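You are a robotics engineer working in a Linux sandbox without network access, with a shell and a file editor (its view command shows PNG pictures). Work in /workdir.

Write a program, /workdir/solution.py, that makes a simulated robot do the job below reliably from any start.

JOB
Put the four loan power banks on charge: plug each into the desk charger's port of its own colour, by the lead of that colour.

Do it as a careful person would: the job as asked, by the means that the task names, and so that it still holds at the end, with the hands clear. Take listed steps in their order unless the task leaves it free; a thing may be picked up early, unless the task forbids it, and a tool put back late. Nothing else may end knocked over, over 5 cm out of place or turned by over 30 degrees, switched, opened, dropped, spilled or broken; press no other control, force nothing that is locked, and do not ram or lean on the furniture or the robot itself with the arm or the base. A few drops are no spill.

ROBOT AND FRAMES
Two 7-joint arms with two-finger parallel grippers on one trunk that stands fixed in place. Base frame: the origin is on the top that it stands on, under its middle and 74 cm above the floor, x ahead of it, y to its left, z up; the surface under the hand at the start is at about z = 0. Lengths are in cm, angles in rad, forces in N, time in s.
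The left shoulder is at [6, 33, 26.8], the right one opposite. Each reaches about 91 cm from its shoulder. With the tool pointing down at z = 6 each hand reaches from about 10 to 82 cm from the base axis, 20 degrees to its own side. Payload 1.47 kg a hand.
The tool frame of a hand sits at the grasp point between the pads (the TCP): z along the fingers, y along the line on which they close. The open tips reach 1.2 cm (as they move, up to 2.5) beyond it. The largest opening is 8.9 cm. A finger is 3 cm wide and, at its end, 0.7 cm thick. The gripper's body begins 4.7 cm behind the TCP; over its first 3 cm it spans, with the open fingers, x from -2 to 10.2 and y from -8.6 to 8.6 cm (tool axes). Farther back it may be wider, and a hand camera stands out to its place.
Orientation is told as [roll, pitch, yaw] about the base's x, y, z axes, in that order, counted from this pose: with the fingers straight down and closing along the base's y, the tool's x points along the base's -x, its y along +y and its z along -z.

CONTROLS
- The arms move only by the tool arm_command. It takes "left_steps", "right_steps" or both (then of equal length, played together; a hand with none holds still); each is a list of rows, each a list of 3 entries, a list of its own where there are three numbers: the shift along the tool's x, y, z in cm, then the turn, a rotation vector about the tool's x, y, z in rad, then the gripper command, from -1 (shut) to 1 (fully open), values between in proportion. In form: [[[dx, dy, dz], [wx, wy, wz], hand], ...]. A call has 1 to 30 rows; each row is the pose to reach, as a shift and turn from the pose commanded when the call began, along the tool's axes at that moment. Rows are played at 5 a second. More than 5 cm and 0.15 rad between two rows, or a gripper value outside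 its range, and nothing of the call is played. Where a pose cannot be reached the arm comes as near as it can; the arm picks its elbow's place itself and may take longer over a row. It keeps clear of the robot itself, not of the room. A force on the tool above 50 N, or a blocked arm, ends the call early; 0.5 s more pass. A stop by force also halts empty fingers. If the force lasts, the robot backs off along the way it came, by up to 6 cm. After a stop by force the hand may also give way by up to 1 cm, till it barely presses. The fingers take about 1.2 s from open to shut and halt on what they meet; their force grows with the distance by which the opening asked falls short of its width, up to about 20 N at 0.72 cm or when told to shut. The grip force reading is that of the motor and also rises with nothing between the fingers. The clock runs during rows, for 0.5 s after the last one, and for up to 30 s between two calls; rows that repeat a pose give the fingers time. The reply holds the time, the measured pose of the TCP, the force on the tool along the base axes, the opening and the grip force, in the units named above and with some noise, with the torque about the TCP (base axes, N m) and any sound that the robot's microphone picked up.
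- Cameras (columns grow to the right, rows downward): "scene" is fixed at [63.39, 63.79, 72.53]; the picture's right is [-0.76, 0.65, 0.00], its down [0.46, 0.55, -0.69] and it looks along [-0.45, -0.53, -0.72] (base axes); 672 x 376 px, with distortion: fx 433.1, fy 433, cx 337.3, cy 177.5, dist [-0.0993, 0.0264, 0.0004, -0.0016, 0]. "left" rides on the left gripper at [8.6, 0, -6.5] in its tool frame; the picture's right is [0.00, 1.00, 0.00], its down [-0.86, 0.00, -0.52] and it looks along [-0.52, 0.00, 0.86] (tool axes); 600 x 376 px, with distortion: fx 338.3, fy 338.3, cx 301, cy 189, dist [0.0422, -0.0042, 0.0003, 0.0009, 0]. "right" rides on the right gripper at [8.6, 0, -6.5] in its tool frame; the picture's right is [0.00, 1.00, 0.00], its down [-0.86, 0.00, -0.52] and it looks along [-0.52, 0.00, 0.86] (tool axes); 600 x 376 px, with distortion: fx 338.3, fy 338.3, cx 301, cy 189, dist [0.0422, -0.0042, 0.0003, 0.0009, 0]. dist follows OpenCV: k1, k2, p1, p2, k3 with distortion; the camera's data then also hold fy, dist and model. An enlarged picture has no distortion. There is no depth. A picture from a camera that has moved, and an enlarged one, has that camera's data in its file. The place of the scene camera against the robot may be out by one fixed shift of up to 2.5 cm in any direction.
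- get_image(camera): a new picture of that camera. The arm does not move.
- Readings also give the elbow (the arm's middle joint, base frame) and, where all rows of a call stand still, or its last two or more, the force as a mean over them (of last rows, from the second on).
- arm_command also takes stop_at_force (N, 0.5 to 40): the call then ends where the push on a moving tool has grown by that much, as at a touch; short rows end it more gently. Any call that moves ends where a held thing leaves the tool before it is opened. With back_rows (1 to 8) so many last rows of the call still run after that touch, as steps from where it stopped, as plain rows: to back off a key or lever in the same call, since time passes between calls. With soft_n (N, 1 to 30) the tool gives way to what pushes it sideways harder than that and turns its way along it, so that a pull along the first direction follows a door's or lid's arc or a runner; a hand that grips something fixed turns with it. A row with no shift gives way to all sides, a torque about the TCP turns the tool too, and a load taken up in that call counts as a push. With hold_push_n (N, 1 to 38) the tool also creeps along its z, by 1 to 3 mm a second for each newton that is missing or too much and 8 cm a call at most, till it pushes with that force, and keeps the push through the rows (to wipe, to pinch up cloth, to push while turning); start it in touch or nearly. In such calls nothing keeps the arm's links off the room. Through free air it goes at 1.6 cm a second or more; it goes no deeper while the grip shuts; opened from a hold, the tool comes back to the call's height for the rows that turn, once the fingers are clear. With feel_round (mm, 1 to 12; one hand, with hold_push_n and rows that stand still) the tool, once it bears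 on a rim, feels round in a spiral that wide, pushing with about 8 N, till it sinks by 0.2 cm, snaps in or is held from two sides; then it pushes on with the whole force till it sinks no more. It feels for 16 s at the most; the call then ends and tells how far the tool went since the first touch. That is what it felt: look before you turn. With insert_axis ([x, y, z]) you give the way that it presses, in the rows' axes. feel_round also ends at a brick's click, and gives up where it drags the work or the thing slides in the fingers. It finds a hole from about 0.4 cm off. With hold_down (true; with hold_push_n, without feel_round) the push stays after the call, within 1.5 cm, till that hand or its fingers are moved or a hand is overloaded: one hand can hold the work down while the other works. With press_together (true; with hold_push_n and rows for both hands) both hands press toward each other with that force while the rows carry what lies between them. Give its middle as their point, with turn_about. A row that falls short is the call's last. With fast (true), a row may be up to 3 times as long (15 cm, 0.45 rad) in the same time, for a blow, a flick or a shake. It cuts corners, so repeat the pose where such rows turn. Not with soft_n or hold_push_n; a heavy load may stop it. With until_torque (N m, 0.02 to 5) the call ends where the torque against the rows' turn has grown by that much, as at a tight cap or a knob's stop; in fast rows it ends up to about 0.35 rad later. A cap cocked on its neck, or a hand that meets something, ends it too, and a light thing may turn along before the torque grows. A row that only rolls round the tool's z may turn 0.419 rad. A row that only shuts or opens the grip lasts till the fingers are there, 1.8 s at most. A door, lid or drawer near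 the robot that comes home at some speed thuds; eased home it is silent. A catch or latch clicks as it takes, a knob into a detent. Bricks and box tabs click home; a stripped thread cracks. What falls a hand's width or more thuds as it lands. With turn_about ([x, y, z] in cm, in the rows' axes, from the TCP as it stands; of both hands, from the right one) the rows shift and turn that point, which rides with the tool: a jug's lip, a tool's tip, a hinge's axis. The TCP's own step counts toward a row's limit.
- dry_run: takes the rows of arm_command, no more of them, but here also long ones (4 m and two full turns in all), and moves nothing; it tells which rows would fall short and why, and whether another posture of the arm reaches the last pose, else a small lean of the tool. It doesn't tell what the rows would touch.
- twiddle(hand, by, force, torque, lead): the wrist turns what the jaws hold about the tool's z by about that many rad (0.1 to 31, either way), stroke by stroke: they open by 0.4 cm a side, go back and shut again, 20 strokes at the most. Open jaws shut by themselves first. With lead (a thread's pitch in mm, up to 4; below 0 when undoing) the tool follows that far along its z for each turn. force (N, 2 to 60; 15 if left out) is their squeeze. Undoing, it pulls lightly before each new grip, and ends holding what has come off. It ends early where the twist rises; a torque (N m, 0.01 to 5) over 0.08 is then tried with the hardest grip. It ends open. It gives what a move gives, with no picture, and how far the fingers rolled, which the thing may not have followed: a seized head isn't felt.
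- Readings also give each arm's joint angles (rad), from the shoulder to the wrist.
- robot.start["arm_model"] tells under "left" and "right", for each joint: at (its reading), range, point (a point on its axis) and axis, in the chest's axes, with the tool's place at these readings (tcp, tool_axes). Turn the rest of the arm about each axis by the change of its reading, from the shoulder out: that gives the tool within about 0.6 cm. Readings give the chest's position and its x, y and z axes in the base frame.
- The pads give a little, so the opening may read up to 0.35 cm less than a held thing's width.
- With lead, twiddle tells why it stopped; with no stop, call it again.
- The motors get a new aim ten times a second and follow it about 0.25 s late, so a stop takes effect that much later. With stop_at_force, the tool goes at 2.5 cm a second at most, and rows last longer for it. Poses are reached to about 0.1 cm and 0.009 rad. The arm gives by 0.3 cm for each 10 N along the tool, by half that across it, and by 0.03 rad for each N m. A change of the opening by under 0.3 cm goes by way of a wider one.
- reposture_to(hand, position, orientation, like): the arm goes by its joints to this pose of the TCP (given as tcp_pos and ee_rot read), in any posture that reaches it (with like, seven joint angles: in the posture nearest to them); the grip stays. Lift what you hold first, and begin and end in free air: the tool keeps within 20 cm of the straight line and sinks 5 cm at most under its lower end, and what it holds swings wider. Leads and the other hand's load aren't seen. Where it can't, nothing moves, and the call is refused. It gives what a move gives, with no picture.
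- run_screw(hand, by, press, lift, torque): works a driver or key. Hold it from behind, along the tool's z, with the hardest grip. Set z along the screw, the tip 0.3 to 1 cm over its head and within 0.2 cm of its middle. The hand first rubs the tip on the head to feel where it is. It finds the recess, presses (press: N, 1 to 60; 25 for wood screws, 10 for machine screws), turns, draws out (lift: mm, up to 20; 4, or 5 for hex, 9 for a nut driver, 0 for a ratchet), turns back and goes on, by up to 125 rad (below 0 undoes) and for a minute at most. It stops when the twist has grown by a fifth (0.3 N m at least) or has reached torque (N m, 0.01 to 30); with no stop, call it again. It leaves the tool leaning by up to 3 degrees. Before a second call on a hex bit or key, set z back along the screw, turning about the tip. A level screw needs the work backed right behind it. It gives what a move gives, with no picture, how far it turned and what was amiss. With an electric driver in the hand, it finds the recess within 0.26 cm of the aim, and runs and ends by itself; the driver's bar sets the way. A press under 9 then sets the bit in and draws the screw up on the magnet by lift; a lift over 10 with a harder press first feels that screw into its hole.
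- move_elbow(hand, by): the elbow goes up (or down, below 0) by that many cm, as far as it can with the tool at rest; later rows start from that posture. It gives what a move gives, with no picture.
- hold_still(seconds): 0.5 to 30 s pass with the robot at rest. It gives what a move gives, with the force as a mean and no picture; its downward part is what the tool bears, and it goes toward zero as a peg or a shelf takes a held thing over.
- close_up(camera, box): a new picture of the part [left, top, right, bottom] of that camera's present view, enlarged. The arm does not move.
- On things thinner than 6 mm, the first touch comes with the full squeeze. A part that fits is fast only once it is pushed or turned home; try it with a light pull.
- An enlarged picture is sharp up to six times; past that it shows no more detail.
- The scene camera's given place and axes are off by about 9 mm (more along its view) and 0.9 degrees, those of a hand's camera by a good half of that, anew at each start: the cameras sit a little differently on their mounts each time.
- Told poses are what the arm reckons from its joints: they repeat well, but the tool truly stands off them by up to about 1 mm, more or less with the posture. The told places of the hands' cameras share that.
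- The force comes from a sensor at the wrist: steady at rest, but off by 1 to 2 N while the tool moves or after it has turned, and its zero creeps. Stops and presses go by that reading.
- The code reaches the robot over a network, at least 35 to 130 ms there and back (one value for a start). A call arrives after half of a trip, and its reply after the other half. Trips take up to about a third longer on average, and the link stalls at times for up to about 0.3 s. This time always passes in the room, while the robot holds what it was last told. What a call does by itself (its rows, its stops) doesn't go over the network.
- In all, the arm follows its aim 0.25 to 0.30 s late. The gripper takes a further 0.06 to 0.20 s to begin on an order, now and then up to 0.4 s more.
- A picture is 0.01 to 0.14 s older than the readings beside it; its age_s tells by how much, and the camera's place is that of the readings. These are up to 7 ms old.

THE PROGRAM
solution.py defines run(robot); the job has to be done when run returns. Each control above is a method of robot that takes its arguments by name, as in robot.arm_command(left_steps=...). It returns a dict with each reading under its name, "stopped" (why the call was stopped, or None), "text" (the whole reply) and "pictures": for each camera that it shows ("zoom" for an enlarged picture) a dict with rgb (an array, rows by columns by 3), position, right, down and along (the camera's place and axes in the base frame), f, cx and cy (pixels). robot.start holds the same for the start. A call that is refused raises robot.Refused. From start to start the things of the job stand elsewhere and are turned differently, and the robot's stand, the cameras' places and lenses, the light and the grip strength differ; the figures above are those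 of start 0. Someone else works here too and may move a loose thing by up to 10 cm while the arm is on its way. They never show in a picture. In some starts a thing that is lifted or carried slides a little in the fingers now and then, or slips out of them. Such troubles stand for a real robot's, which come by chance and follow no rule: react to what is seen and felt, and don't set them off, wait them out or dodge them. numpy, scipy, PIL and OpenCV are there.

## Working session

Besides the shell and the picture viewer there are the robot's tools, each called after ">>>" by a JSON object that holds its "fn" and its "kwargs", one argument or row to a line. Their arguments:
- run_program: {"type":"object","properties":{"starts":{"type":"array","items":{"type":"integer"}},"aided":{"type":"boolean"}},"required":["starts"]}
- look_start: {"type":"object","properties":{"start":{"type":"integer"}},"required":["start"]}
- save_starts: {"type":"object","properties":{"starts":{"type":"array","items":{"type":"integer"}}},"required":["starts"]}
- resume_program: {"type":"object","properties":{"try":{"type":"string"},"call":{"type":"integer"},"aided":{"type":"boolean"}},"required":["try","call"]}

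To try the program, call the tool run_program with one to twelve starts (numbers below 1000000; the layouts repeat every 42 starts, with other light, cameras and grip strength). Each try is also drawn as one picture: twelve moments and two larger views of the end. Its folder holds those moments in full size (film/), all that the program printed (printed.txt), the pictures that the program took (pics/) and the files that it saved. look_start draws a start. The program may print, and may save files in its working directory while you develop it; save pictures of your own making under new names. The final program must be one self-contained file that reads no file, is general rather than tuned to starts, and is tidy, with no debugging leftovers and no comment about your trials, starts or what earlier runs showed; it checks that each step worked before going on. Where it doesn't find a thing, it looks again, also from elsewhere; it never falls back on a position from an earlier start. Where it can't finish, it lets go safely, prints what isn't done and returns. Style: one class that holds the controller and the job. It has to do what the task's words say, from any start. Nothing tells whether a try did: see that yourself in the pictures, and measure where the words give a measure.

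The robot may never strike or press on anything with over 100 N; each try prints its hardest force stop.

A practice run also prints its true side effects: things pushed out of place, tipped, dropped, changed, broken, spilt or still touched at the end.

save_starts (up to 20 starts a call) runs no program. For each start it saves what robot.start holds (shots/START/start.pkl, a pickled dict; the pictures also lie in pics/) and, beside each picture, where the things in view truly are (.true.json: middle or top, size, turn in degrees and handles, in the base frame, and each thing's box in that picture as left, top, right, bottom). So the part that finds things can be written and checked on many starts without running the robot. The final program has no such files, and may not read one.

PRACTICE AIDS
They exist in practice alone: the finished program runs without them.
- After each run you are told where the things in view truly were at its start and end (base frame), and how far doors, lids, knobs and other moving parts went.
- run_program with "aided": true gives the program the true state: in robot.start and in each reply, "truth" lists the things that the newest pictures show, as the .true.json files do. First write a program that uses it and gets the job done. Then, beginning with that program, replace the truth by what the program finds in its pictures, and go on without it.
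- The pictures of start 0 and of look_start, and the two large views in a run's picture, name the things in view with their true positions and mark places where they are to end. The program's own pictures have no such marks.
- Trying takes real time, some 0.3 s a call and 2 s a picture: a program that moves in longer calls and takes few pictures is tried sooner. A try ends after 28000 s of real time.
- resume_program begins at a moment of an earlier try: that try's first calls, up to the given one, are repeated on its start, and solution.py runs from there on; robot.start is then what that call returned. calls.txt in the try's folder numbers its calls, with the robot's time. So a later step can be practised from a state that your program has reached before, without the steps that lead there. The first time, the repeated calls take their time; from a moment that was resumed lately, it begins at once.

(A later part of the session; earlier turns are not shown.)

View /workdir/v/t.png

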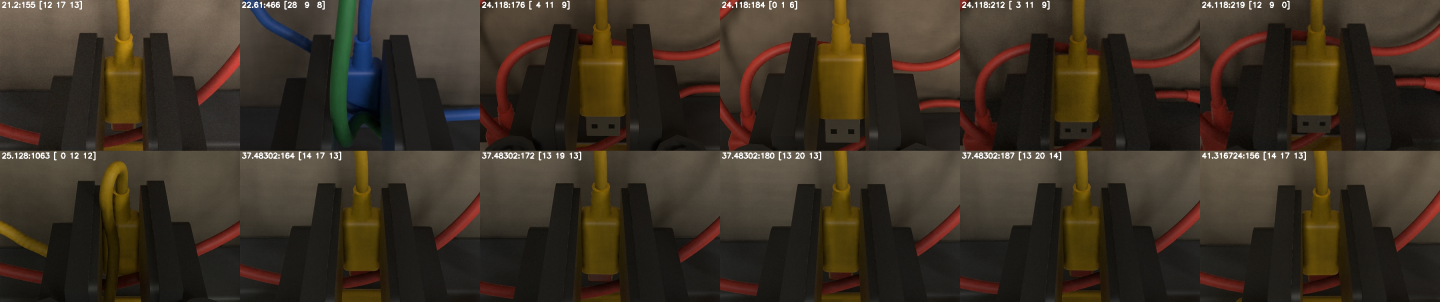

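```bash
cd /workdir && ls && wc -l src/*.py && cat src/b_job.py | sed -n 1,420p
```

```text
dev
pics
runs
shots
solution.py
src
src_016
src_017
src_021
src_023
src_024
src_025
src_026
src_028
src_039
start0
v
  545 src/a_vision.py
 1031 src/b_job.py
 1576 total

def make_plug(colour, kind, pose, **more):
    return SimpleNamespace(colour=colour, kind=kind, key=(colour, kind), pose=pose, **more)


def on_edge(plug):
    return bool(abs(np.sin(plug.pose[3])) > 0.58)


def plug_corners(pose, kind, margin=0.0):
    """Corners of a box round a plug's body and sleeve."""
    return placed(pose, CORNERS * (PLUGS[kind].half + [0.5, 0, 0] + margin) - [0.5, 0, 0])


def seated_pose(port, kind):
    return np.r_[placed(port, [-PLUGS[kind].half[0], 0, 0]), port[3:]]


def judge_seat(views, port, colour, kind):
    """The pose of the plug in a port, or None if there is none, and whether it is home."""
    half, sights = PLUGS[kind].half, []
    for view in views:
        mask = colour_mask(view, colour)
        blank_out(mask, view, placed(port, CORNERS * [2, 5, 0] + [2, 0, half[2]]))
        sights.append((view, distance_field(mask)))

    def pose_of(x):
        angles = port[3:] + [0, *x[3:]]
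        return np.r_[placed(port, x[:3]) - turn(angles) @ [half[0], 0, 0], angles]

    x, misfit = min((fit_outline(sights, kind, pose_of, [-gap, 0, 0, 0, 0], [0.5, 0.1, 0.1, 0.2, 0.2])
                     for gap in (0, 0.5)), key=itemgetter(1))
    gap = min(bare_shell(view, port, colour, kind) for view in views)
    for view in views:  #DBG
        note("check", colour, kind, gap, x, misfit, view=view, plug=(pose_of(x), kind), data=port)  #DBG
    if misfit > 0.08:
        # Other cords hide too much of its outline.
        return (pose_of([-gap, 0, 0, 0, 0]) if np.isfinite(gap) else None), gap < 0.17
    return pose_of(x), x[0] > -0.11


# ---------------------------------------------------------------- grips

def usual_hold(kind):
    """Place (hand frame) and pitch of a plug that was gripped as intended."""
    return np.array([FINGER_HALF_WIDTH + OVERHANG - PLUGS[kind].half[0], 0, -GRIP_DEPTH, 0])


def held_pose(hand_pose, hold):
    angles = Rotation.from_matrix(turn(hand_pose[3:]) @ turn([0, hold[3], 0])).as_euler("xyz")
    return np.r_[placed(hand_pose, hold[:3]), angles]


def hand_pose_at(port, kind, hold, depth, aside=0.0, up=0.0):
    """The hand's pose that lines a held plug up with a port, its tip that deep in it."""
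    shape = PLUGS[kind]
    angles = np.array([0, -hold[3], port[5]])
    middle = placed(port, [depth - shape.shell - shape.half[0], aside, up])
    return np.r_[middle - turn(angles) @ hold[:3], angles]


def standoff_pose(port, kind, hold):
    """The hand's pose before a port in which its camera sees the held plug apart from the rack."""
    return hand_pose_at(port, kind, hold, -STANDOFF - 6 * np.clip(hold[3], 0, 0.35))


def at_height(pose, height):
    return np.r_[pose[:2], height, pose[3:]]


def upright(pose, height):
    return np.r_[pose[:2], height, 0, 0, pose[5]]


def drawn_back(pose, distance):
    return np.r_[placed(pose, [-0.1 * distance, 0, distance]), pose[3:]]


def grip_pose(plug, shift=0.0, half_turns=0):
    """The hand's pose for gripping a plug, rolled square to it as far as the desk leaves room."""
    roll = wrapped(2 * plug.pose[3] - np.pi * on_edge(plug)) / 2 * (-1) ** half_turns
    most = np.clip((plug.pose[2] - 0.3) / 2, 0, 0.3) if abs(roll) > 0.25 else 0
    angles = np.array([np.clip(roll, -most, most), 0, plug.pose[5] + np.pi * half_turns])
    hold = usual_hold(plug.kind)[:3] + [-shift, 0, 0.35 * on_edge(plug)]
    pose = np.r_[plug.pose[:3] - turn(angles) @ hold, angles]
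    return at_height(pose, max(pose[2], DESK_GRIP + 1.8 * abs(angles[0])))


def grip_opening(plug):
    """How far the fingers are open as they come down on a plug."""
    return 2 * lying_height(plug.kind, plug.pose[3] + np.pi / 2) + GRIP_PLAY


def make_grip(hand, plug, pose, direct=False, slack=0.0):
    """A way to take a plug: direct if it goes in without being laid down, by its cord if there is slack."""
    return SimpleNamespace(hand=hand, plug=plug, pose=pose, direct=direct, slack=slack)


def relay_grips(plug, shift):
    """The grips at one spot of a plug: by either hand, with its wrist wound either way."""
    return [make_grip(hand, plug, grip_pose(plug, shift, turns)) for hand, turns in product(SIDE, (-2, 0, 2))]


def direct_grips(plug):
    """The grips for plugging in. A plug on its edge is taken from the front, to be handed over."""
    passed_on = on_edge(plug)
    shift = GRIP_SHIFTS[-1 if passed_on else 0]
    return [make_grip(hand, plug, grip_pose(plug, shift, turns + SIDE[hand] * passed_on), direct=True)
            for hand, turns in product(SIDE, (-2, 0, 2))]


def cord_pose(points, place):
    """The hand's pose for gripping a cord at a place; None unless it runs straight and single there."""
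    piece = points[np.linalg.norm(points[:, :2] - place[:2], axis=1) < 2, :2]
    if len(piece) < 20:
        return None
    spreads, axes = np.linalg.eigh(np.cov(piece.T))
    if spreads[0] > 0.04 or spreads[1] < 0.8:
        return None
    return np.r_[piece.mean(0), DESK_GRIP, 0, 0, np.arctan2(axes[1, 1], axes[0, 1])]


def entanglement(pose, opening, cords, colour):
    """How fingers that come down at a pose meet the other cords, and how that of one colour.

    Each is 2 if they get it between them, 1 if they tread on it, and else 0.
    """
    levels = {}
    for name, points in cords.items():
        x, y, _ = np.abs(within(upright(pose, 0), points)).T
        levels[name] = sum(np.count_nonzero((x < FINGER_HALF_WIDTH) & (y < opening / 2 + margin)) > 5
                           for margin in (0.15, FINGER_PROFILE[1][0]))
    own = levels.pop(colour)
    return max(levels.values()), own


class ChargingJob:
    """The controller and the job. A step that fails raises RuntimeError with the reason."""

    def __init__(self, robot):
        self.robot = robot
        self.failures = (RuntimeError, ValueError, robot.Refused)
        self.reading = robot.start
        self.heard = ""
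        self.shoulder = {hand: np.array(robot.start["arm_model"][hand]["point"][0][:2]) for hand in SIDE}
        self.aim = {hand: self.measured(hand) for hand in SIDE}
        self.opening = {hand: FULL_OPENING for hand in SIDE}
        self.mount = {hand: np.zeros(6) for hand in SIDE}
        self.white = {hand: WHITE for hand in SIDE}
        self.rack = None
        self.rack_seen_by = {}
        self.ports = {}         # (colour, kind): the port's place along the rack
        self.last_seen = {}     # (colour, kind): where the plug lay
        self.cords = {}         # colour: desk points that the lead covered in the last overview
        self.bad_places = defaultdict(list)     # (colour, kind): where the plug lay awkwardly
        self.seated = set()
        self.squared = set()    # plugs that were set straight in their ports, and may lean within the play
        self.served = set()     # colours that have had their turn in this round
        self.loose = {}         # (colour, kind): pose of a plug that is not home in its port
        self.goes = Counter()                   # (colour, kind): how often the plug was gone for
        self.misses = Counter()                 # (colour, kind): failed goes since the last good one
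        self.held = None        # the grip, while a lead is in the fingers

    # ------------------------------------------------------------ arms

    def bearing(self, hand, place):
        away = place[:2] - self.shoulder[hand]
        return np.arctan2(away[1], away[0])

    def radius(self, hand, place):
        return np.linalg.norm(place[:2] - self.shoulder[hand])

    def measured(self, hand):
        """The hand's pose, its yaw counted on through full turns as the wrist is wound."""
        pose = np.r_[self.reading[f"{hand}_tcp_pos"], self.reading[f"{hand}_ee_rot"]]
        wound = self.bearing(hand, pose) + SIDE[hand] * (self.reading[f"{hand}_joint angles"][6] + np.pi)
        pose[5] = wound + wrapped(pose[5] - wound)
        return pose

    def wrist_room(self, hand, pose):
        """How far the wrist is from the end of its range; below 0 the elbow has to help."""
        wound = SIDE[hand] * (pose[5] - self.bearing(hand, pose))
        return min(wound, 2 * np.pi - wound)

    def strain(self, hand, pose):
        """How awkward an upright pose is for an arm; infinite where it is out of reach."""
        radius, room = self.radius(hand, pose), self.wrist_room(hand, pose)
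        if not REACH[0] < radius < REACH[1] or room < -ELBOW_HELP:
            return np.inf
        return 2 * max(0, 0.15 - room) + max(0, radius - 58) / 10 + max(0, 24 - radius) / 5

    def rows(self, hand, poses):
        start, rows = self.aim[hand], []
        tool = turn(start[3:]) @ TO_TOOL
        grip = float(np.clip(2 * self.opening[hand] / FULL_OPENING - 1, -1, 1))
        for pose in poses:
            vector = Rotation.from_matrix(tool.T @ turn(pose[3:]) @ TO_TOOL).as_rotvec()
            if abs(pose[5] - start[5]) > np.pi:
                vector -= 2 * np.pi * unit(vector)
            rows.append([((pose[:3] - start[:3]) @ tool).tolist(), vector.tolist(), grip])
        return {f"{hand}_steps": rows}

    def reachable(self, hand, poses):
        return "fall short" not in self.robot.dry_run(**self.rows(hand, poses))["text"]

    def play(self, hand, poses, **options):
        """Play one call's rows and keep track of the commanded pose; True if all were reached."""
        start = self.aim[hand]
        self.reading = self.robot.arm_command(**self.rows(hand, poses), **options)
        self.heard += str(self.reading.get("heard", ""))
        stopped, now = self.reading["stopped"], self.measured(hand)
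        if not stopped and "out of reach" not in self.reading["text"]:
            self.aim[hand] = poses[-1].copy()
            return True
        if stopped and "row's line" in stopped:
            path = np.concatenate([np.linspace(a, b, 40) for a, b in zip([start] + poses, poses)])
            now = path[np.linalg.norm((path - now) * [1, 1, 1, 3, 3, 3], axis=1).argmin()]
        self.aim[hand] = now
        return False

    def move(self, hand, *waypoints, step=4.0, force=None):
        """Go through waypoints in straight lines; False if stopped, as at the given force."""
        poses = [self.aim[hand]]
        for goal in waypoints:
            change = goal - poses[-1]
            count = max(np.linalg.norm(change[:3]) / step, np.abs(change[3:]).sum() / 0.145)
            poses.extend(np.linspace(poses[-1], goal, int(np.ceil(count - 1e-6)) + 1)[1:])
        poses = poses[1:] + poses[-1:]
        options = {"stop_at_force": force} if force else {}
        return all(self.play(hand, poses[i:i + 30], **options) for i in range(0, len(poses), 30))

    def glide(self, hand, *waypoints, step=4.0, force=None):
        """A move through free air, which has to get there."""
        if not self.move(hand, *waypoints, step=step, force=force):
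            raise RuntimeError(f"the {hand} hand did not get through: "
                               f"{self.reading['stopped'] or 'out of reach'}")
        drift = self.measured(hand) - self.aim[hand]
        self.aim[hand] += drift if np.abs(drift[:3]).max() > 0.3 else 0.3 * drift

    def set_grip(self, hand, opening):
        """Open or shut the fingers in place; gives the opening that they came to."""
        self.opening[hand] = opening
        self.play(hand, [self.aim[hand]] * 2)
        return self.reading[f"{hand}_opening"]

    def route(self, hand, start, goal, via=()):
        """Waypoints to a goal that turn the wrist evenly and keep off the arm's own base."""
        corners = np.array([start[:2], *via, goal[:2]])
        along = np.r_[0, np.cumsum(np.linalg.norm(np.diff(corners, axis=0), axis=1) + 0.01)]
        wound = [pose[5] - self.bearing(hand, pose) for pose in (start, goal)]
        nearest = min(self.radius(hand, start), self.radius(hand, goal), 24)
        count = int(max(along[-1] / 12, abs(goal[5] - start[5]) / 1.2)) + 1
        waypoints = []
        for gone in np.union1d(along, np.linspace(0, along[-1], count + 1)):
            share = gone / along[-1]
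            pose = start + share * (goal - start)
            pose[:2] = [np.interp(gone, along, corners[:, axis]) for axis in (0, 1)]
            away = pose[:2] - self.shoulder[hand]
            pose[:2] += unit(away) * max(0, nearest - np.linalg.norm(away))
            pose[5] = self.bearing(hand, pose) + wound[0] + share * (wound[1] - wound[0])
            waypoints.append(pose)
        return waypoints

    def rise(self, hand):
        """Take the empty hand clear of the desk; at a slant if a joint's end is in the way."""
        goal = upright(self.aim[hand], SWING_HEIGHT)
        outward = np.r_[unit(goal[:2] - self.shoulder[hand]), 0, 0, 0, 0]
        for slant in (0, 5, -5):
            if self.aim[hand][2] < SWING_HEIGHT - 1:
                self.move(hand, goal + slant * outward, step=2.5)
        if self.aim[hand][2] < HOVER_HEIGHT - 1:
            raise RuntimeError(f"the {hand} hand cannot be raised")

    def swing(self, hand, goal):
        """Take the empty hand high over the desk to a pose; the elbow leans only to help the wrist."""
        self.rise(hand)
        bearing = self.bearing(hand, goal)
        wrist = SIDE[hand] * (goal[5] - bearing) - np.pi
        lean = np.sign(wrist) * (self.wrist_room(hand, goal) < 0.25)
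        posture = [-SIDE[hand] * bearing - 1.2 * lean, -0.3, 1.2 * lean, 2.2, 0.3 * lean, 1.2,
                   np.clip(wrist, -2.8, 2.8)]
        self.reading = self.robot.reposture_to(
            hand=hand, position=goal[:3].tolist(), orientation=wrapped(goal[3:]).tolist(),
            like=[float(angle) for angle in posture])
        self.aim[hand] = self.measured(hand)
        if self.reading["stopped"]:
            raise RuntimeError(f"the {hand} arm did not get through: {self.reading['stopped']}")

    def park(self, hand):
        rest = np.r_[self.shoulder[hand] + [24, 11 * SIDE[hand]], 32, 0, 0, 0.7 * SIDE[hand]]
        if np.abs(self.aim[hand] - rest).max() > 0.5:
            self.swing(hand, rest)

    def travel(self, hand, goal, opening):
        """Park the other hand, then swing this one to a pose and set its fingers."""
        self.park(OTHER[hand])
        if np.abs((self.aim[hand] - goal) * [1, 1, 1, 10, 10, 10]).max() > 0.3:
            self.swing(hand, at_height(goal, max(goal[2], SWING_HEIGHT)))
        if goal[2] < SWING_HEIGHT or opening != self.opening[hand]:
            self.opening[hand] = opening
            self.glide(hand, goal)

    # ------------------------------------------------------------ looking

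    def look(self, hand):
        picture = self.robot.get_image(camera=hand)["pictures"][hand]
        return make_view(picture, self.mount[hand], self.white[hand])

    def zoom(self, hand, points):
        """An enlarged picture of the part of the present view that holds these points."""
        pose = self.measured(hand)
        right, along = turn(pose[3:]) @ [0, 1, 0], turn(pose[3:]) @ CAMERA_AXIS
        view = make_view(dict(self.robot.start["pictures"][hand], position=placed(pose, CAMERA_PLACE),
                              right=right, down=np.cross(along, right), along=along),
                         self.mount[hand], WHITE)
        pixels = project(view, points)
        half = np.clip((np.ptp(pixels, axis=0) / view.size).max(), 1 / 6, 1) * view.size / 2
        middle = np.clip((pixels.min(0) + pixels.max(0)) / 2, half, view.size - half)
        box = np.round(np.r_[middle - half, middle + half]).astype(int).tolist()
        picture = self.robot.close_up(camera=hand, box=box)["pictures"]["zoom"]
        return make_view(picture, self.mount[hand], self.white[hand])

    def face(self, hand, point, angles, distance):
        """Point the open hand's camera at a place from a distance."""
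        pose = np.r_[point - turn(angles) @ (CAMERA_PLACE + distance * CAMERA_AXIS), angles]
        self.travel(hand, pose, FULL_OPENING)

    def lead_mask(self, view, colour):
        """The pixels of a lead, without the rack and the plugs that sit in it."""
        mask = colour_mask(view, colour)
        box = placed(self.rack, list(product(*(np.linspace(*span, 8) for span in PAINTED_BOX))))
        blank_out(mask, view, box)
        for key in self.seated:
            blank_out(mask, view, plug_corners(seated_pose(self.port(*key), key[1]), key[1], 0.25))
        return mask

    def lead_points(self, view, colour):
        """The points of the desk that a lead covers."""
        pixels = np.argwhere(self.lead_mask(view, colour))[:, ::-1]
        return on_level(view, pixels, 0.2) if len(pixels) else np.empty((0, 3))

    # ------------------------------------------------------------ the rack

    def port(self, colour, kind, hand=None):
        rack = self.rack_seen_by.get(hand, self.rack)
        return np.r_[placed(rack, [0, self.ports[colour, kind], 0]), rack[3:]]

    def rack_views(self):
        """Pictures in which to look for the charger, from one place after another."""
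        for hand in SIDE:
            yield make_view(self.robot.start["pictures"][hand], self.mount[hand], WHITE)
        for (x, y, z), hand in product(((37, 4, 26), (46, 12, 28), (30, 20, 28)), SIDE):
            self.travel(hand, np.array([x, y * SIDE[hand], z, 0, 0, 0.0]), FULL_OPENING)
            yield self.look(hand)

    def calibrate(self, hand, colours):
        """Measure a camera's mount error and the rack's pose on the charger's patches."""
        side, views = SIDE[hand], []
        front = placed(self.rack, list(product((-1, 3.5), (-7.8, 7.8), (-1, 2))))
        for distance in (22, 25):
            for angles in ((0, 0, 0), (-0.35, -0.1, 0.1 * side), (0, -0.45, -0.2 * side),
                           (0.35, -0.1, 0.1 * side), (0, -0.15, 0.7 * side)):
                self.face(hand, front.mean(0), self.rack[3:] + angles, distance)
                views.append(self.zoom(hand, front))
            fit = fit_charger(views, self.rack, colours)
            if fit:
                self.mount[hand], self.rack_seen_by[hand] = fit
                gaps = placed(fit[1], (top_patches()[1:] + top_patches()[:-1]) / 2)
                self.white[hand] = np.median([chroma(sample(view.rgb, project(view, gaps)))
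                                              for view in views], axis=(0, 1))
                note("calibrated", hand, *fit, self.white[hand])  #DBG
                return
        raise RuntimeError(f"the {hand} camera could not be calibrated on the charger")

    def read_banks(self, hand):
        """Read the colours of the banks on a hand's side of the charger."""
        places = [y for y in BANK_PORTS if y * SIDE[hand] > 0]
        for pitch in (0, -0.3, 0.3):
            self.face(hand, placed(self.rack, [0, 15 * SIDE[hand], 0]), self.rack[3:] + [0, pitch, 0], 26)
            view = self.look(hand)
            colours = [colour_at(view, placed(self.rack, [(1.2, y + aside, 1.2) for aside in range(-2, 3)]))
                       for y in places]
            if None not in colours:
                self.ports.update({(colour, "small"): y for colour, y in zip(colours, places)})
                return
        raise RuntimeError("the colours of the banks could not be made out")

    def survey(self):
        """Find the rack, calibrate both cameras and see where ports and plugs are."""
        found = next(filter(None, map(find_charger, self.rack_views())), None)
        if not found:
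            raise RuntimeError("the charger was not found")
        self.rack, colours = found
        self.ports.update({(colour, "wide"): y for colour, y in zip(colours, CHARGER_PORTS)})
        for hand in reversed(SIDE):
            self.calibrate(hand, colours)
            self.rack = np.mean(list(self.rack_seen_by.values()), axis=0)
            self.read_banks(hand)
            _, view = next(self.overviews(self.shoulder[hand]))
            for colour in HUES:
                self.plugs_in_sight(hand, view, colour)
        if len(self.ports) < len(HUES) * len(PLUGS):
            raise RuntimeError("not every colour has a bank")

    # ------------------------------------------------------------ finding plugs

    def overview(self, hand, place):
        """Look down on the desk from above a place and note where the leads lie."""
        yaw = SIDE[hand] * max(0, SIDE[hand] * self.bearing(hand, place))
        self.travel(hand, np.r_[place[:2], 33, 0, 0.4, yaw], 0.4)
        view = self.look(hand)
        self.cords = {colour: self.lead_points(view, colour) for colour in HUES}
        return view

    def overviews(self, place):
        """(hand, overview) from one point after another, on the side of a place first."""
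        sides = sorted(SIDE, key=lambda hand: SIDE[hand] * (self.rack[1] - place[1]))
        for (x, y), hand in product(LOOKOUTS, sides):
            yield hand, self.overview(hand, placed(self.rack, [x, y * SIDE[hand], 0]))
```

```bash
cd /workdir && sed -n 420,760p src/b_job.py
```

```text
    def unplugged(self, colour):
        return [kind for kind in PLUGS if (colour, kind) not in self.seated]

    def expected_place(self, colour, kind):
        if (colour, kind) in self.seated:
            return self.port(colour, kind)[:3]
        return self.last_seen.get((colour, kind), self.port(colour, kind)[:3])

    def sighting(self, view, colour, kind, pose, misfit):
        """A plug as a picture shows it, with the points beside it that each cord covers."""
        cords = {}
        for name in HUES:
            mask = self.lead_mask(view, name)
            if name == colour:
                blank_out(mask, view, plug_corners(pose, kind, 0.12))
                blank_out(mask, view, placed(pose, CORNERS * [4, 0.6, 0.6] - [4, 0, 0]))
            top, places = desk_map(view, mask, pose[:2] - 4.5, pose[:2] + 4.5, 0.1, pose[2])
            cords[name] = places[top > 0]
        return make_plug(colour, kind, pose, misfit=misfit, eye=view.origin, cords=cords)

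    def plugs_in_sight(self, hand, view, colour):
        """The unplugged plugs of a lead in an overview, each made sure of in an enlarged picture."""
        cell, found = 0.12, {}
        wanted = self.unplugged(colour)
        top, places = desk_map(view, self.lead_mask(view, colour), (4, view.origin[1] - 45),
                               (75, view.origin[1] + 45), cell, 0.5)
        for spot in thick_spots(top, places, cell):
            close = self.zoom(hand, spot + CORNERS * [3.2, 3.2, 0])
            misfit, kind, pose = recognise_plug(close, self.lead_mask(close, colour), spot, wanted)
            note("spot", colour, spot, kind, pose, misfit, view=close, plug=(pose, kind))  #DBG
            if misfit < (found[kind].misfit if kind in found else 0.065):
                found[kind] = self.sighting(close, colour, kind, pose, misfit)
                self.last_seen[colour, kind] = pose[:3]
            if sum(plug.misfit < 0.04 for plug in found.values()) == len(wanted):
                break
        return list(found.values())

    def search(self, colour, place):
        """A lead's unplugged plugs, as the first overview that shows any has them."""
        for hand, view in self.overviews(place):
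            found = self.plugs_in_sight(hand, view, colour)
            if found:
                return found
        return []

    def inspect(self, hand, plug):
        """Measure the plug under a hand from both its sides and from above."""
        above, poses = upright(self.aim[hand], HOVER_HEIGHT), []
        for aside in (-7.5, 7.5):
            place = placed(above, [1.5, aside, 0])
            pose = np.r_[place, 0, 0, above[5] + self.bearing(hand, place) - self.bearing(hand, above)]
            if np.isfinite(self.strain(hand, pose)) and self.reachable(hand, [*poses, pose, above]):
                poses.append(pose)
        sights = []
        for pose in (*poses, above):
            self.move(hand, pose)
            view = self.zoom(hand, plug_corners(plug.pose, plug.kind, 1.5))
            sights.append((view, distance_field(self.lead_mask(view, plug.colour))))
        plug = min((self.sighting(view, plug.colour, kind, *measure_plug(sights, plug, kind))
                    for kind in self.unplugged(plug.colour)), key=attrgetter("misfit"))
        for view, _ in sights:  #DBG
            note("inspect", *plug.key, plug.pose, plug.misfit, view=view, plug=(plug.pose, plug.kind), points=plug.cords)  #DBG
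        if plug.misfit > 0.065:
            raise RuntimeError("the plug does not lie as it was seen")
        return plug

    # ------------------------------------------------------------ planning

    def rack_distance(self, points):
        """Level distance from the rack of the nearest of these points."""
        local = within(self.rack, points).reshape(-1, 3)[:, :2]
        return np.linalg.norm(local - np.clip(local, *np.transpose(RACK_PLAN)), axis=1).min()

    def fits(self, pose, opening):
        """Whether the fingers keep off the rack, the plugs that sit in it and their stiff cord ends."""
        rims = [np.linspace((front, side * half, top), end, 60) for front, half, top in RACK_BLOCKS
                for side in (-1, 1) for end in ((front, 0, top), (RACK_PLAN[0][1], side * half, top))]
        points = [placed(self.rack, np.concatenate(rims))]
        top = [*product((-1, 0, 1), (-1, 1), [1]), *product((-2, -3, -4), (-0.5, 0.5), [0])]
        for colour, kind in self.seated:
            points.append(placed(seated_pose(self.port(colour, kind), kind), top * PLUGS[kind].half))
        x, y, z = within(pose, np.concatenate(points)).T
        half_span = opening / 2 + np.interp(z + FINGER_REACH, *FINGER_PROFILE)
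        return np.maximum(np.abs(x) - FINGER_HALF_WIDTH, np.abs(y) - half_span).min() > 0.2

    def fate(self, colour, kind, place):
        """Whether a plug is left hard to get at once its mate has gone in, and how far it is dragged."""
        port = self.port(colour, MATE[kind])
        toward = placed(port, [-CORD_ZONE, 0, -PORT_HEIGHT]) - place
        drag = max(0, np.linalg.norm(toward) - LEAD_SPAN)
        trail = np.linspace(place, place + unit(toward) * drag, 10)
        x, y, _ = within(port, trail[-1])
        return bool(drag > 2 and self.rack_distance(trail) < 7 or x > -CORD_ZONE and abs(y) < 6), drag

    def passes_mate(self, plug):
        """Whether the way to its port takes a plug past its mate, which twists the cord."""
        way = self.port(*plug.key)[1] - plug.pose[1]
        ahead = np.sign(way) * (self.expected_place(plug.colour, MATE[plug.kind])[1] - plug.pose[1])
        return 4 < ahead < abs(way)

    def meeting(self, grip, hold):
        """The poses of giver and taker, leaning apart, as a plug is handed over, and the taker's hold."""
        side, anchor = SIDE[grip.hand], self.ports[grip.plug.colour, MATE[grip.plug.kind]]
        aside = np.clip(-self.rack[1], anchor - 16, anchor + 16)
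        place = placed(self.rack, [HANDOVER_PLACE[0], aside, HANDOVER_PLACE[1]])
        taken = np.array([2 * FINGER_HALF_WIDTH + HANDOVER_GAP - hold[0], 0, -GRIP_DEPTH, 0])
        giving, taking = (np.array([side * np.pi / 4, 0, yaw]) for yaw in (side * np.pi, 0))
        return (np.r_[place - turn(giving) @ hold[:3], giving],
                np.r_[place - turn(taking) @ taken[:3], taking], taken)

    def effort(self, grip):
        """How awkward a grip and the way on from it are; infinite if they cannot be done."""
        hand, plug = grip.hand, grip.plug
        cost = self.strain(hand, grip.pose)
        if np.isinf(cost):
            return cost
        if not grip.direct:
            return cost + self.resting_place(grip, grip.pose)[0]
        ready = hand_pose_at(self.port(*plug.key), plug.kind, usual_hold(plug.kind), PLUGS[plug.kind].shell)
        swing = abs(grip.pose[5] - SIDE[hand] * np.pi * on_edge(plug) - ready[5])
        cost += self.strain(OTHER[hand] if on_edge(plug) else hand, ready) + 0.5 * swing
        return cost if swing < np.pi + 0.5 else np.inf

    def free_places(self, grip, start):
        """(cost, place) on the desk for a held lead, the best first: near, in the clear, with a slack cord."""
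        colour, kind = grip.plug.key
        clutter = cKDTree(np.concatenate([*self.cords.values(), [self.rack[:3]]])[:, :2])
        mate_is_in = (colour, MATE[kind]) in self.seated
        mate = self.expected_place(colour, MATE[kind])
        span = LEAD_SPAN - 2
        if grip.slack and mate_is_in:
            span = np.clip(np.linalg.norm(start[:2] - mate[:2]) + 2, 18, span - grip.slack)
        # A plug that is to follow its mate stays behind it.
        behind = np.sign(start[1] - mate[1]) if self.passes_mate(grip.plug) and not mate_is_in else 0
        places = []
        for x, y in product(np.arange(17.5, self.rack[0] - 6, 2.4), np.arange(-36, 37, 3.0)):
            place = np.array([x, start[1] + y, PLUGS[kind].half[2]])
            room = self.rack_distance(place) - CORD_ZONE - grip.slack / 2 - 2 * on_edge(grip.plug)
            if (room > 0 and np.linalg.norm(place[:2] - mate[:2]) < span
                    and (mate_is_in or not self.fate(colour, kind, place + [3, 0, 0])[0])):
                cost = 0.1 * np.linalg.norm(place[:2] - start[:2]) + 0.25 * max(0, 3 - room)
                cost += max(0, 4.5 - clutter.query(place[:2])[0])
                cost += 0.7 * max(0, 6 * abs(behind) - behind * (place[1] - mate[1]))
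                cost += sum(0.5 * max(0, 9 + grip.slack - np.linalg.norm(place[:2] - bad[:2]))
                            for bad in self.bad_places[colour, kind])
                places.append((cost, place))
        return sorted(places, key=itemgetter(0))

    def resting_place(self, grip, start):
        """(cost, pose) for laying a held lead down so that its plug is easy to take on from there."""
        best = (np.inf, start)
        for cost, place in self.free_places(grip, start):
            for swing in sorted(np.arange(-7, 8) * 0.4, key=abs) if cost < best[0] else ():
                pose = np.r_[place, 0, 0, start[5] + swing]
                total = cost + 0.6 * abs(swing) + self.strain(grip.hand, pose)
                # As the plug is let go, its cord turns it back some way.
                for spring in (-0.35, 0.35) if total < best[0] and not grip.slack else ():
                    yaw = wrapped(grip.plug.pose[5] + pose[5] - grip.pose[5] - 0.35 * swing + spring)
                    plug = make_plug(*grip.plug.key, np.r_[place, np.pi / 2 * on_edge(grip.plug), 0, yaw])
                    total += 0.3 * min(map(self.effort, direct_grips(plug)))
                if total < best[0]:
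                    best = (total, pose)
        return best

    def grip_options(self, plug, plugging):
        """The grips that there is room for, the best first.

        Those that keep failing are left out. Cords in the way count for less after a few goes.
        """
        skipped, goes, opening = self.misses[plug.key] // 2, self.goes[plug.key], grip_opening(plug)
        mate_is_in = (plug.colour, MATE[plug.kind]) in self.seated
        groups = [direct_grips(plug)] if plugging and not skipped else []
        ranked = []
        for grips in groups + [relay_grips(plug, shift) for shift in GRIP_SHIFTS[skipped:]]:
            others, own = entanglement(grips[0].pose, opening, plug.cords, plug.colour)
            # A pinched cord would be dragged along, and pull out a plug that it leads to.
            pinching = others == 2 or own == 2 and mate_is_in
            if self.fits(grips[0].pose, opening) and (not pinching or goes % 4 == 0):
                ranked.append((2 * max(0, others - goes // 3) + max(0, own - goes // 2), grips))
        note("room", [(int(self.fits(g[0].pose, opening)), *map(int, entanglement(g[0].pose, opening, plug.cords, plug.colour))) for g in groups + [relay_grips(plug, shift) for shift in GRIP_SHIFTS]])  #DBG
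        for _, grips in sorted(ranked, key=itemgetter(0)):
            costs = np.array([self.effort(grip) for grip in grips])
            yield from (grips[index] for index in costs.argsort() if np.isfinite(costs[index]))

    def cord_grips(self, plug):
        """Grips on a plug's cord where it lies straight and free, the nearest to the plug first."""
        points, shunned = self.cords[plug.colour], list(self.bad_places[plug.key])
        for key in self.seated:
            points = points[np.linalg.norm(points[:, :2] - self.port(*key)[:2], axis=1) > CORD_ZONE]
        for point in points[np.argsort(np.linalg.norm(points - plug.pose[:3], axis=1))]:
            if any(np.linalg.norm(point[:2] - place[:2]) < 1.5 for place in shunned):
                continue
            pose = cord_pose(points, point)
            if pose is None or not self.fits(pose, CORD_OPENING + 1):
                continue
            if entanglement(pose, CORD_OPENING, self.cords, plug.colour)[0]:
                continue
            shunned.append(point)
            slack = np.clip(np.linalg.norm(point[:2] - plug.pose[:2]), 3, 8)
            ways = product(SIDE, pose + np.outer(range(-2, 3), [0, 0, 0, 0, 0, np.pi]))
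            hand, pose = min(ways, key=lambda way: self.strain(*way) + self.radius(*way) / 50
                             - self.wrist_room(*way) / 10)
            if np.isfinite(self.strain(hand, pose)):
                yield make_grip(hand, plug, pose, slack=slack)

    def hover(self, grip):
        """Bring the hand high over a grip; whether the way down and onward is in reach from there."""
        hand, plug, way = grip.hand, grip.plug, [grip.pose]
        if grip.direct:
            hold = np.r_[within(grip.pose, plug.pose[:3]), 0]
            goal = hand_pose_at(self.port(*plug.key), plug.kind, hold, 0)
            way += self.carrying_route(grip, grip.pose, self.meeting(grip, hold)[0] if on_edge(plug) else goal)
        try:
            self.travel(hand, upright(grip.pose, SWING_HEIGHT), self.opening[hand])
        except self.robot.Refused:
            note("unreachable (refused)", hand, way[0])  #DBG
            return False
        self.opening[hand] = 4.0
        note("hover", *plug.key, hand, grip.pose, within(grip.pose, plug.pose[:3])[0], grip.direct, grip.slack)  #DBG
        return self.reachable(hand, way)

    def approach(self, grips):
        """Bring a hand over the first of some grips that is in reach; gives that grip, or None."""
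        return next(filter(self.hover, grips), None)

    def next_plug(self, plugs):
        """Which of a lead's plugs to take, and whether only to lay it out in the open.

        Unless it keeps failing, the one that need not pass its mate goes in first, else the one that
        would fare worse by waiting. A mate that this would leave hard to get at is moved beforehand.
        """
        *later, first = sorted(plugs, key=lambda plug: (
            -(self.goes[plug.key] // 3), not self.passes_mate(plug), self.fate(*plug.key, plug.pose[:3])))
        for mate in later:
            if self.fate(*mate.key, mate.pose[:3])[0] and self.goes[mate.key] < 3:
                return mate, True
        return first, False

    def waiting(self):
        """The unfinished leads that have not had their turn in this round."""
        return [colour for colour in HUES if self.unplugged(colour) and colour not in self.served]

    def next_lead(self):
        """The lead whose way to its ports passes over the fewest plugs of the others."""
        def cost(colour):
            span = [self.port(colour, kind)[1] for kind in PLUGS]
            span += [place[1] for key, place in self.last_seen.items() if key[0] == colour]
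            covered = [key for key, place in self.last_seen.items()
                       if key[0] != colour and key not in self.seated
                       and min(span) - 4 < place[1] < max(span) + 4]
            return len(covered), np.ptp(span)
        return min(self.waiting(), key=cost)

    # ------------------------------------------------------------ handling plugs

    def feel_down(self, hand, pose, step, force):
        """Lower the fingers to a pose; if they meet something they stay just off it."""
        if not self.move(hand, pose, step=step, force=force):
            self.move(hand, drawn_back(self.aim[hand], 0.06))

    def close_on(self, grip, opening, least):
        """Lower the open fingers to a grip and shut them on something of the least thickness given."""
        hand, pose = grip.hand, grip.pose
        self.opening[hand] = opening
        self.glide(hand, at_height(pose, HOVER_HEIGHT - 1), at_height(pose, pose[2] + 1.8), step=2.5)
        self.feel_down(hand, pose, step=0.25, force=4)
        short = self.measured(hand)[2] - pose[2]
        if short > 0.6:
            raise RuntimeError("the fingers do not get down far enough")
        self.held = grip
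        thickness = self.set_grip(hand, 0)
        if short > 0.16 and thickness > least:
            # A finger stood on something. Closer to the plug it may get past.
            note("second bite", short, thickness)  #DBG
            self.set_grip(hand, thickness + 0.4)
            self.feel_down(hand, pose, step=0.1, force=3)
            thickness = self.set_grip(hand, 0)
        note("picked", hand, self.measured(hand) - pose, thickness)  #DBG
        if thickness < least:
            self.let_go(hand)
            raise RuntimeError(f"the grip missed: the fingers shut to {thickness:.2f} cm")

    def fresh_hold(self):
        """Place (hand frame) and pitch of the plug that the fingers have just shut on."""
        pose = self.held.plug.pose
        return np.r_[within(self.measured(self.held.hand), pose[:3]) * [1, 0, 1], pose[4]]

    def grips_across(self, hand, width):
        """Whether the fingers hold something of this width; their pads give a little."""
        return -0.2 < self.reading[f"{hand}_opening"] - width < 0.08

    def let_go(self, hand, distance=2.5, play=0.8):
        """Open by some play and draw the fingers out along themselves."""
        self.set_grip(hand, self.reading[f"{hand}_opening"] + play)
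        self.held = None
        clear = drawn_back(self.aim[hand], distance)
        self.move(hand, clear, at_height(clear, max(clear[2], SWING_HEIGHT)), step=2)

    def lifted(self, pose):
        """Waypoints that raise a held plug and take it away from the rack."""
        up = at_height(pose, max(CARRY_HEIGHT, pose[2]))
        return up, up - np.r_[turn(self.rack[3:])[:, 0], 0, 0, 0] * max(0, within(self.rack, up[:3])[0] + 6)

    def lay_down(self):
        """Lay the held lead down in a free place."""
        hand = self.held.hand
        cost, pose = self.resting_place(self.held, self.aim[hand])
        up, back = self.lifted(self.aim[hand])
        above = upright(pose if np.isfinite(cost) else back, CARRY_HEIGHT)
        self.glide(hand, up, step=2)
        # A cord that comes taut ends the way early, before it pulls a plug out.
        self.move(hand, *self.route(hand, back, above), step=2, force=6)
        self.last_seen[self.held.plug.key] = self.aim[hand][:3] * [1, 1, 0]
        note("lay down", cost, pose, self.aim[hand] - above)  #DBG
        if self.move(hand, upright(self.aim[hand], DESK_GRIP + 1.2), step=0.5, force=5):
            self.move(hand, upright(self.aim[hand], DESK_GRIP - 0.04), step=0.2, force=3)
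        # A bent cord would stay wedged between fingers that open only a little.
        self.let_go(hand, play=3.2 if self.held.slack else 0.8)

    def tug(self, plug):
        """Pull a plug that is hidden, or that the fingers cannot get at, into the open by its cord."""
        self.bad_places[plug.key].append(plug.pose)
        for _ in self.overviews(plug.pose):
            grip = self.approach(self.cord_grips(plug))
            if grip:
                self.bad_places[plug.key].append(grip.pose)
                seen = cord_pose(self.lead_points(self.look(grip.hand), plug.colour), grip.pose)
                note("tug", *plug.key, plug.pose[:2], seen)  #DBG
                if seen is not None and self.fits(np.r_[seen[:2], grip.pose[2:]], CORD_OPENING):
                    grip.pose = np.r_[seen[:2], grip.pose[2:]]
                self.close_on(grip, CORD_OPENING, CORD_WIDTH / 2)
                self.lay_down()
                return
        raise RuntimeError("no part of the lead can be gripped")

    def slide_out(self, plug):
        """Draw a plug away from the rack with the fingertips on its top; False if they have no room."""
        x, y, _ = within(self.rack, plug.pose[:3])
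        yaw = self.rack[5] + (0 if x < 0.5 else -np.sign(y) * np.pi / 2)
        height = plug.pose[2] + lying_height(plug.kind, plug.pose[3]) + FINGER_REACH
```

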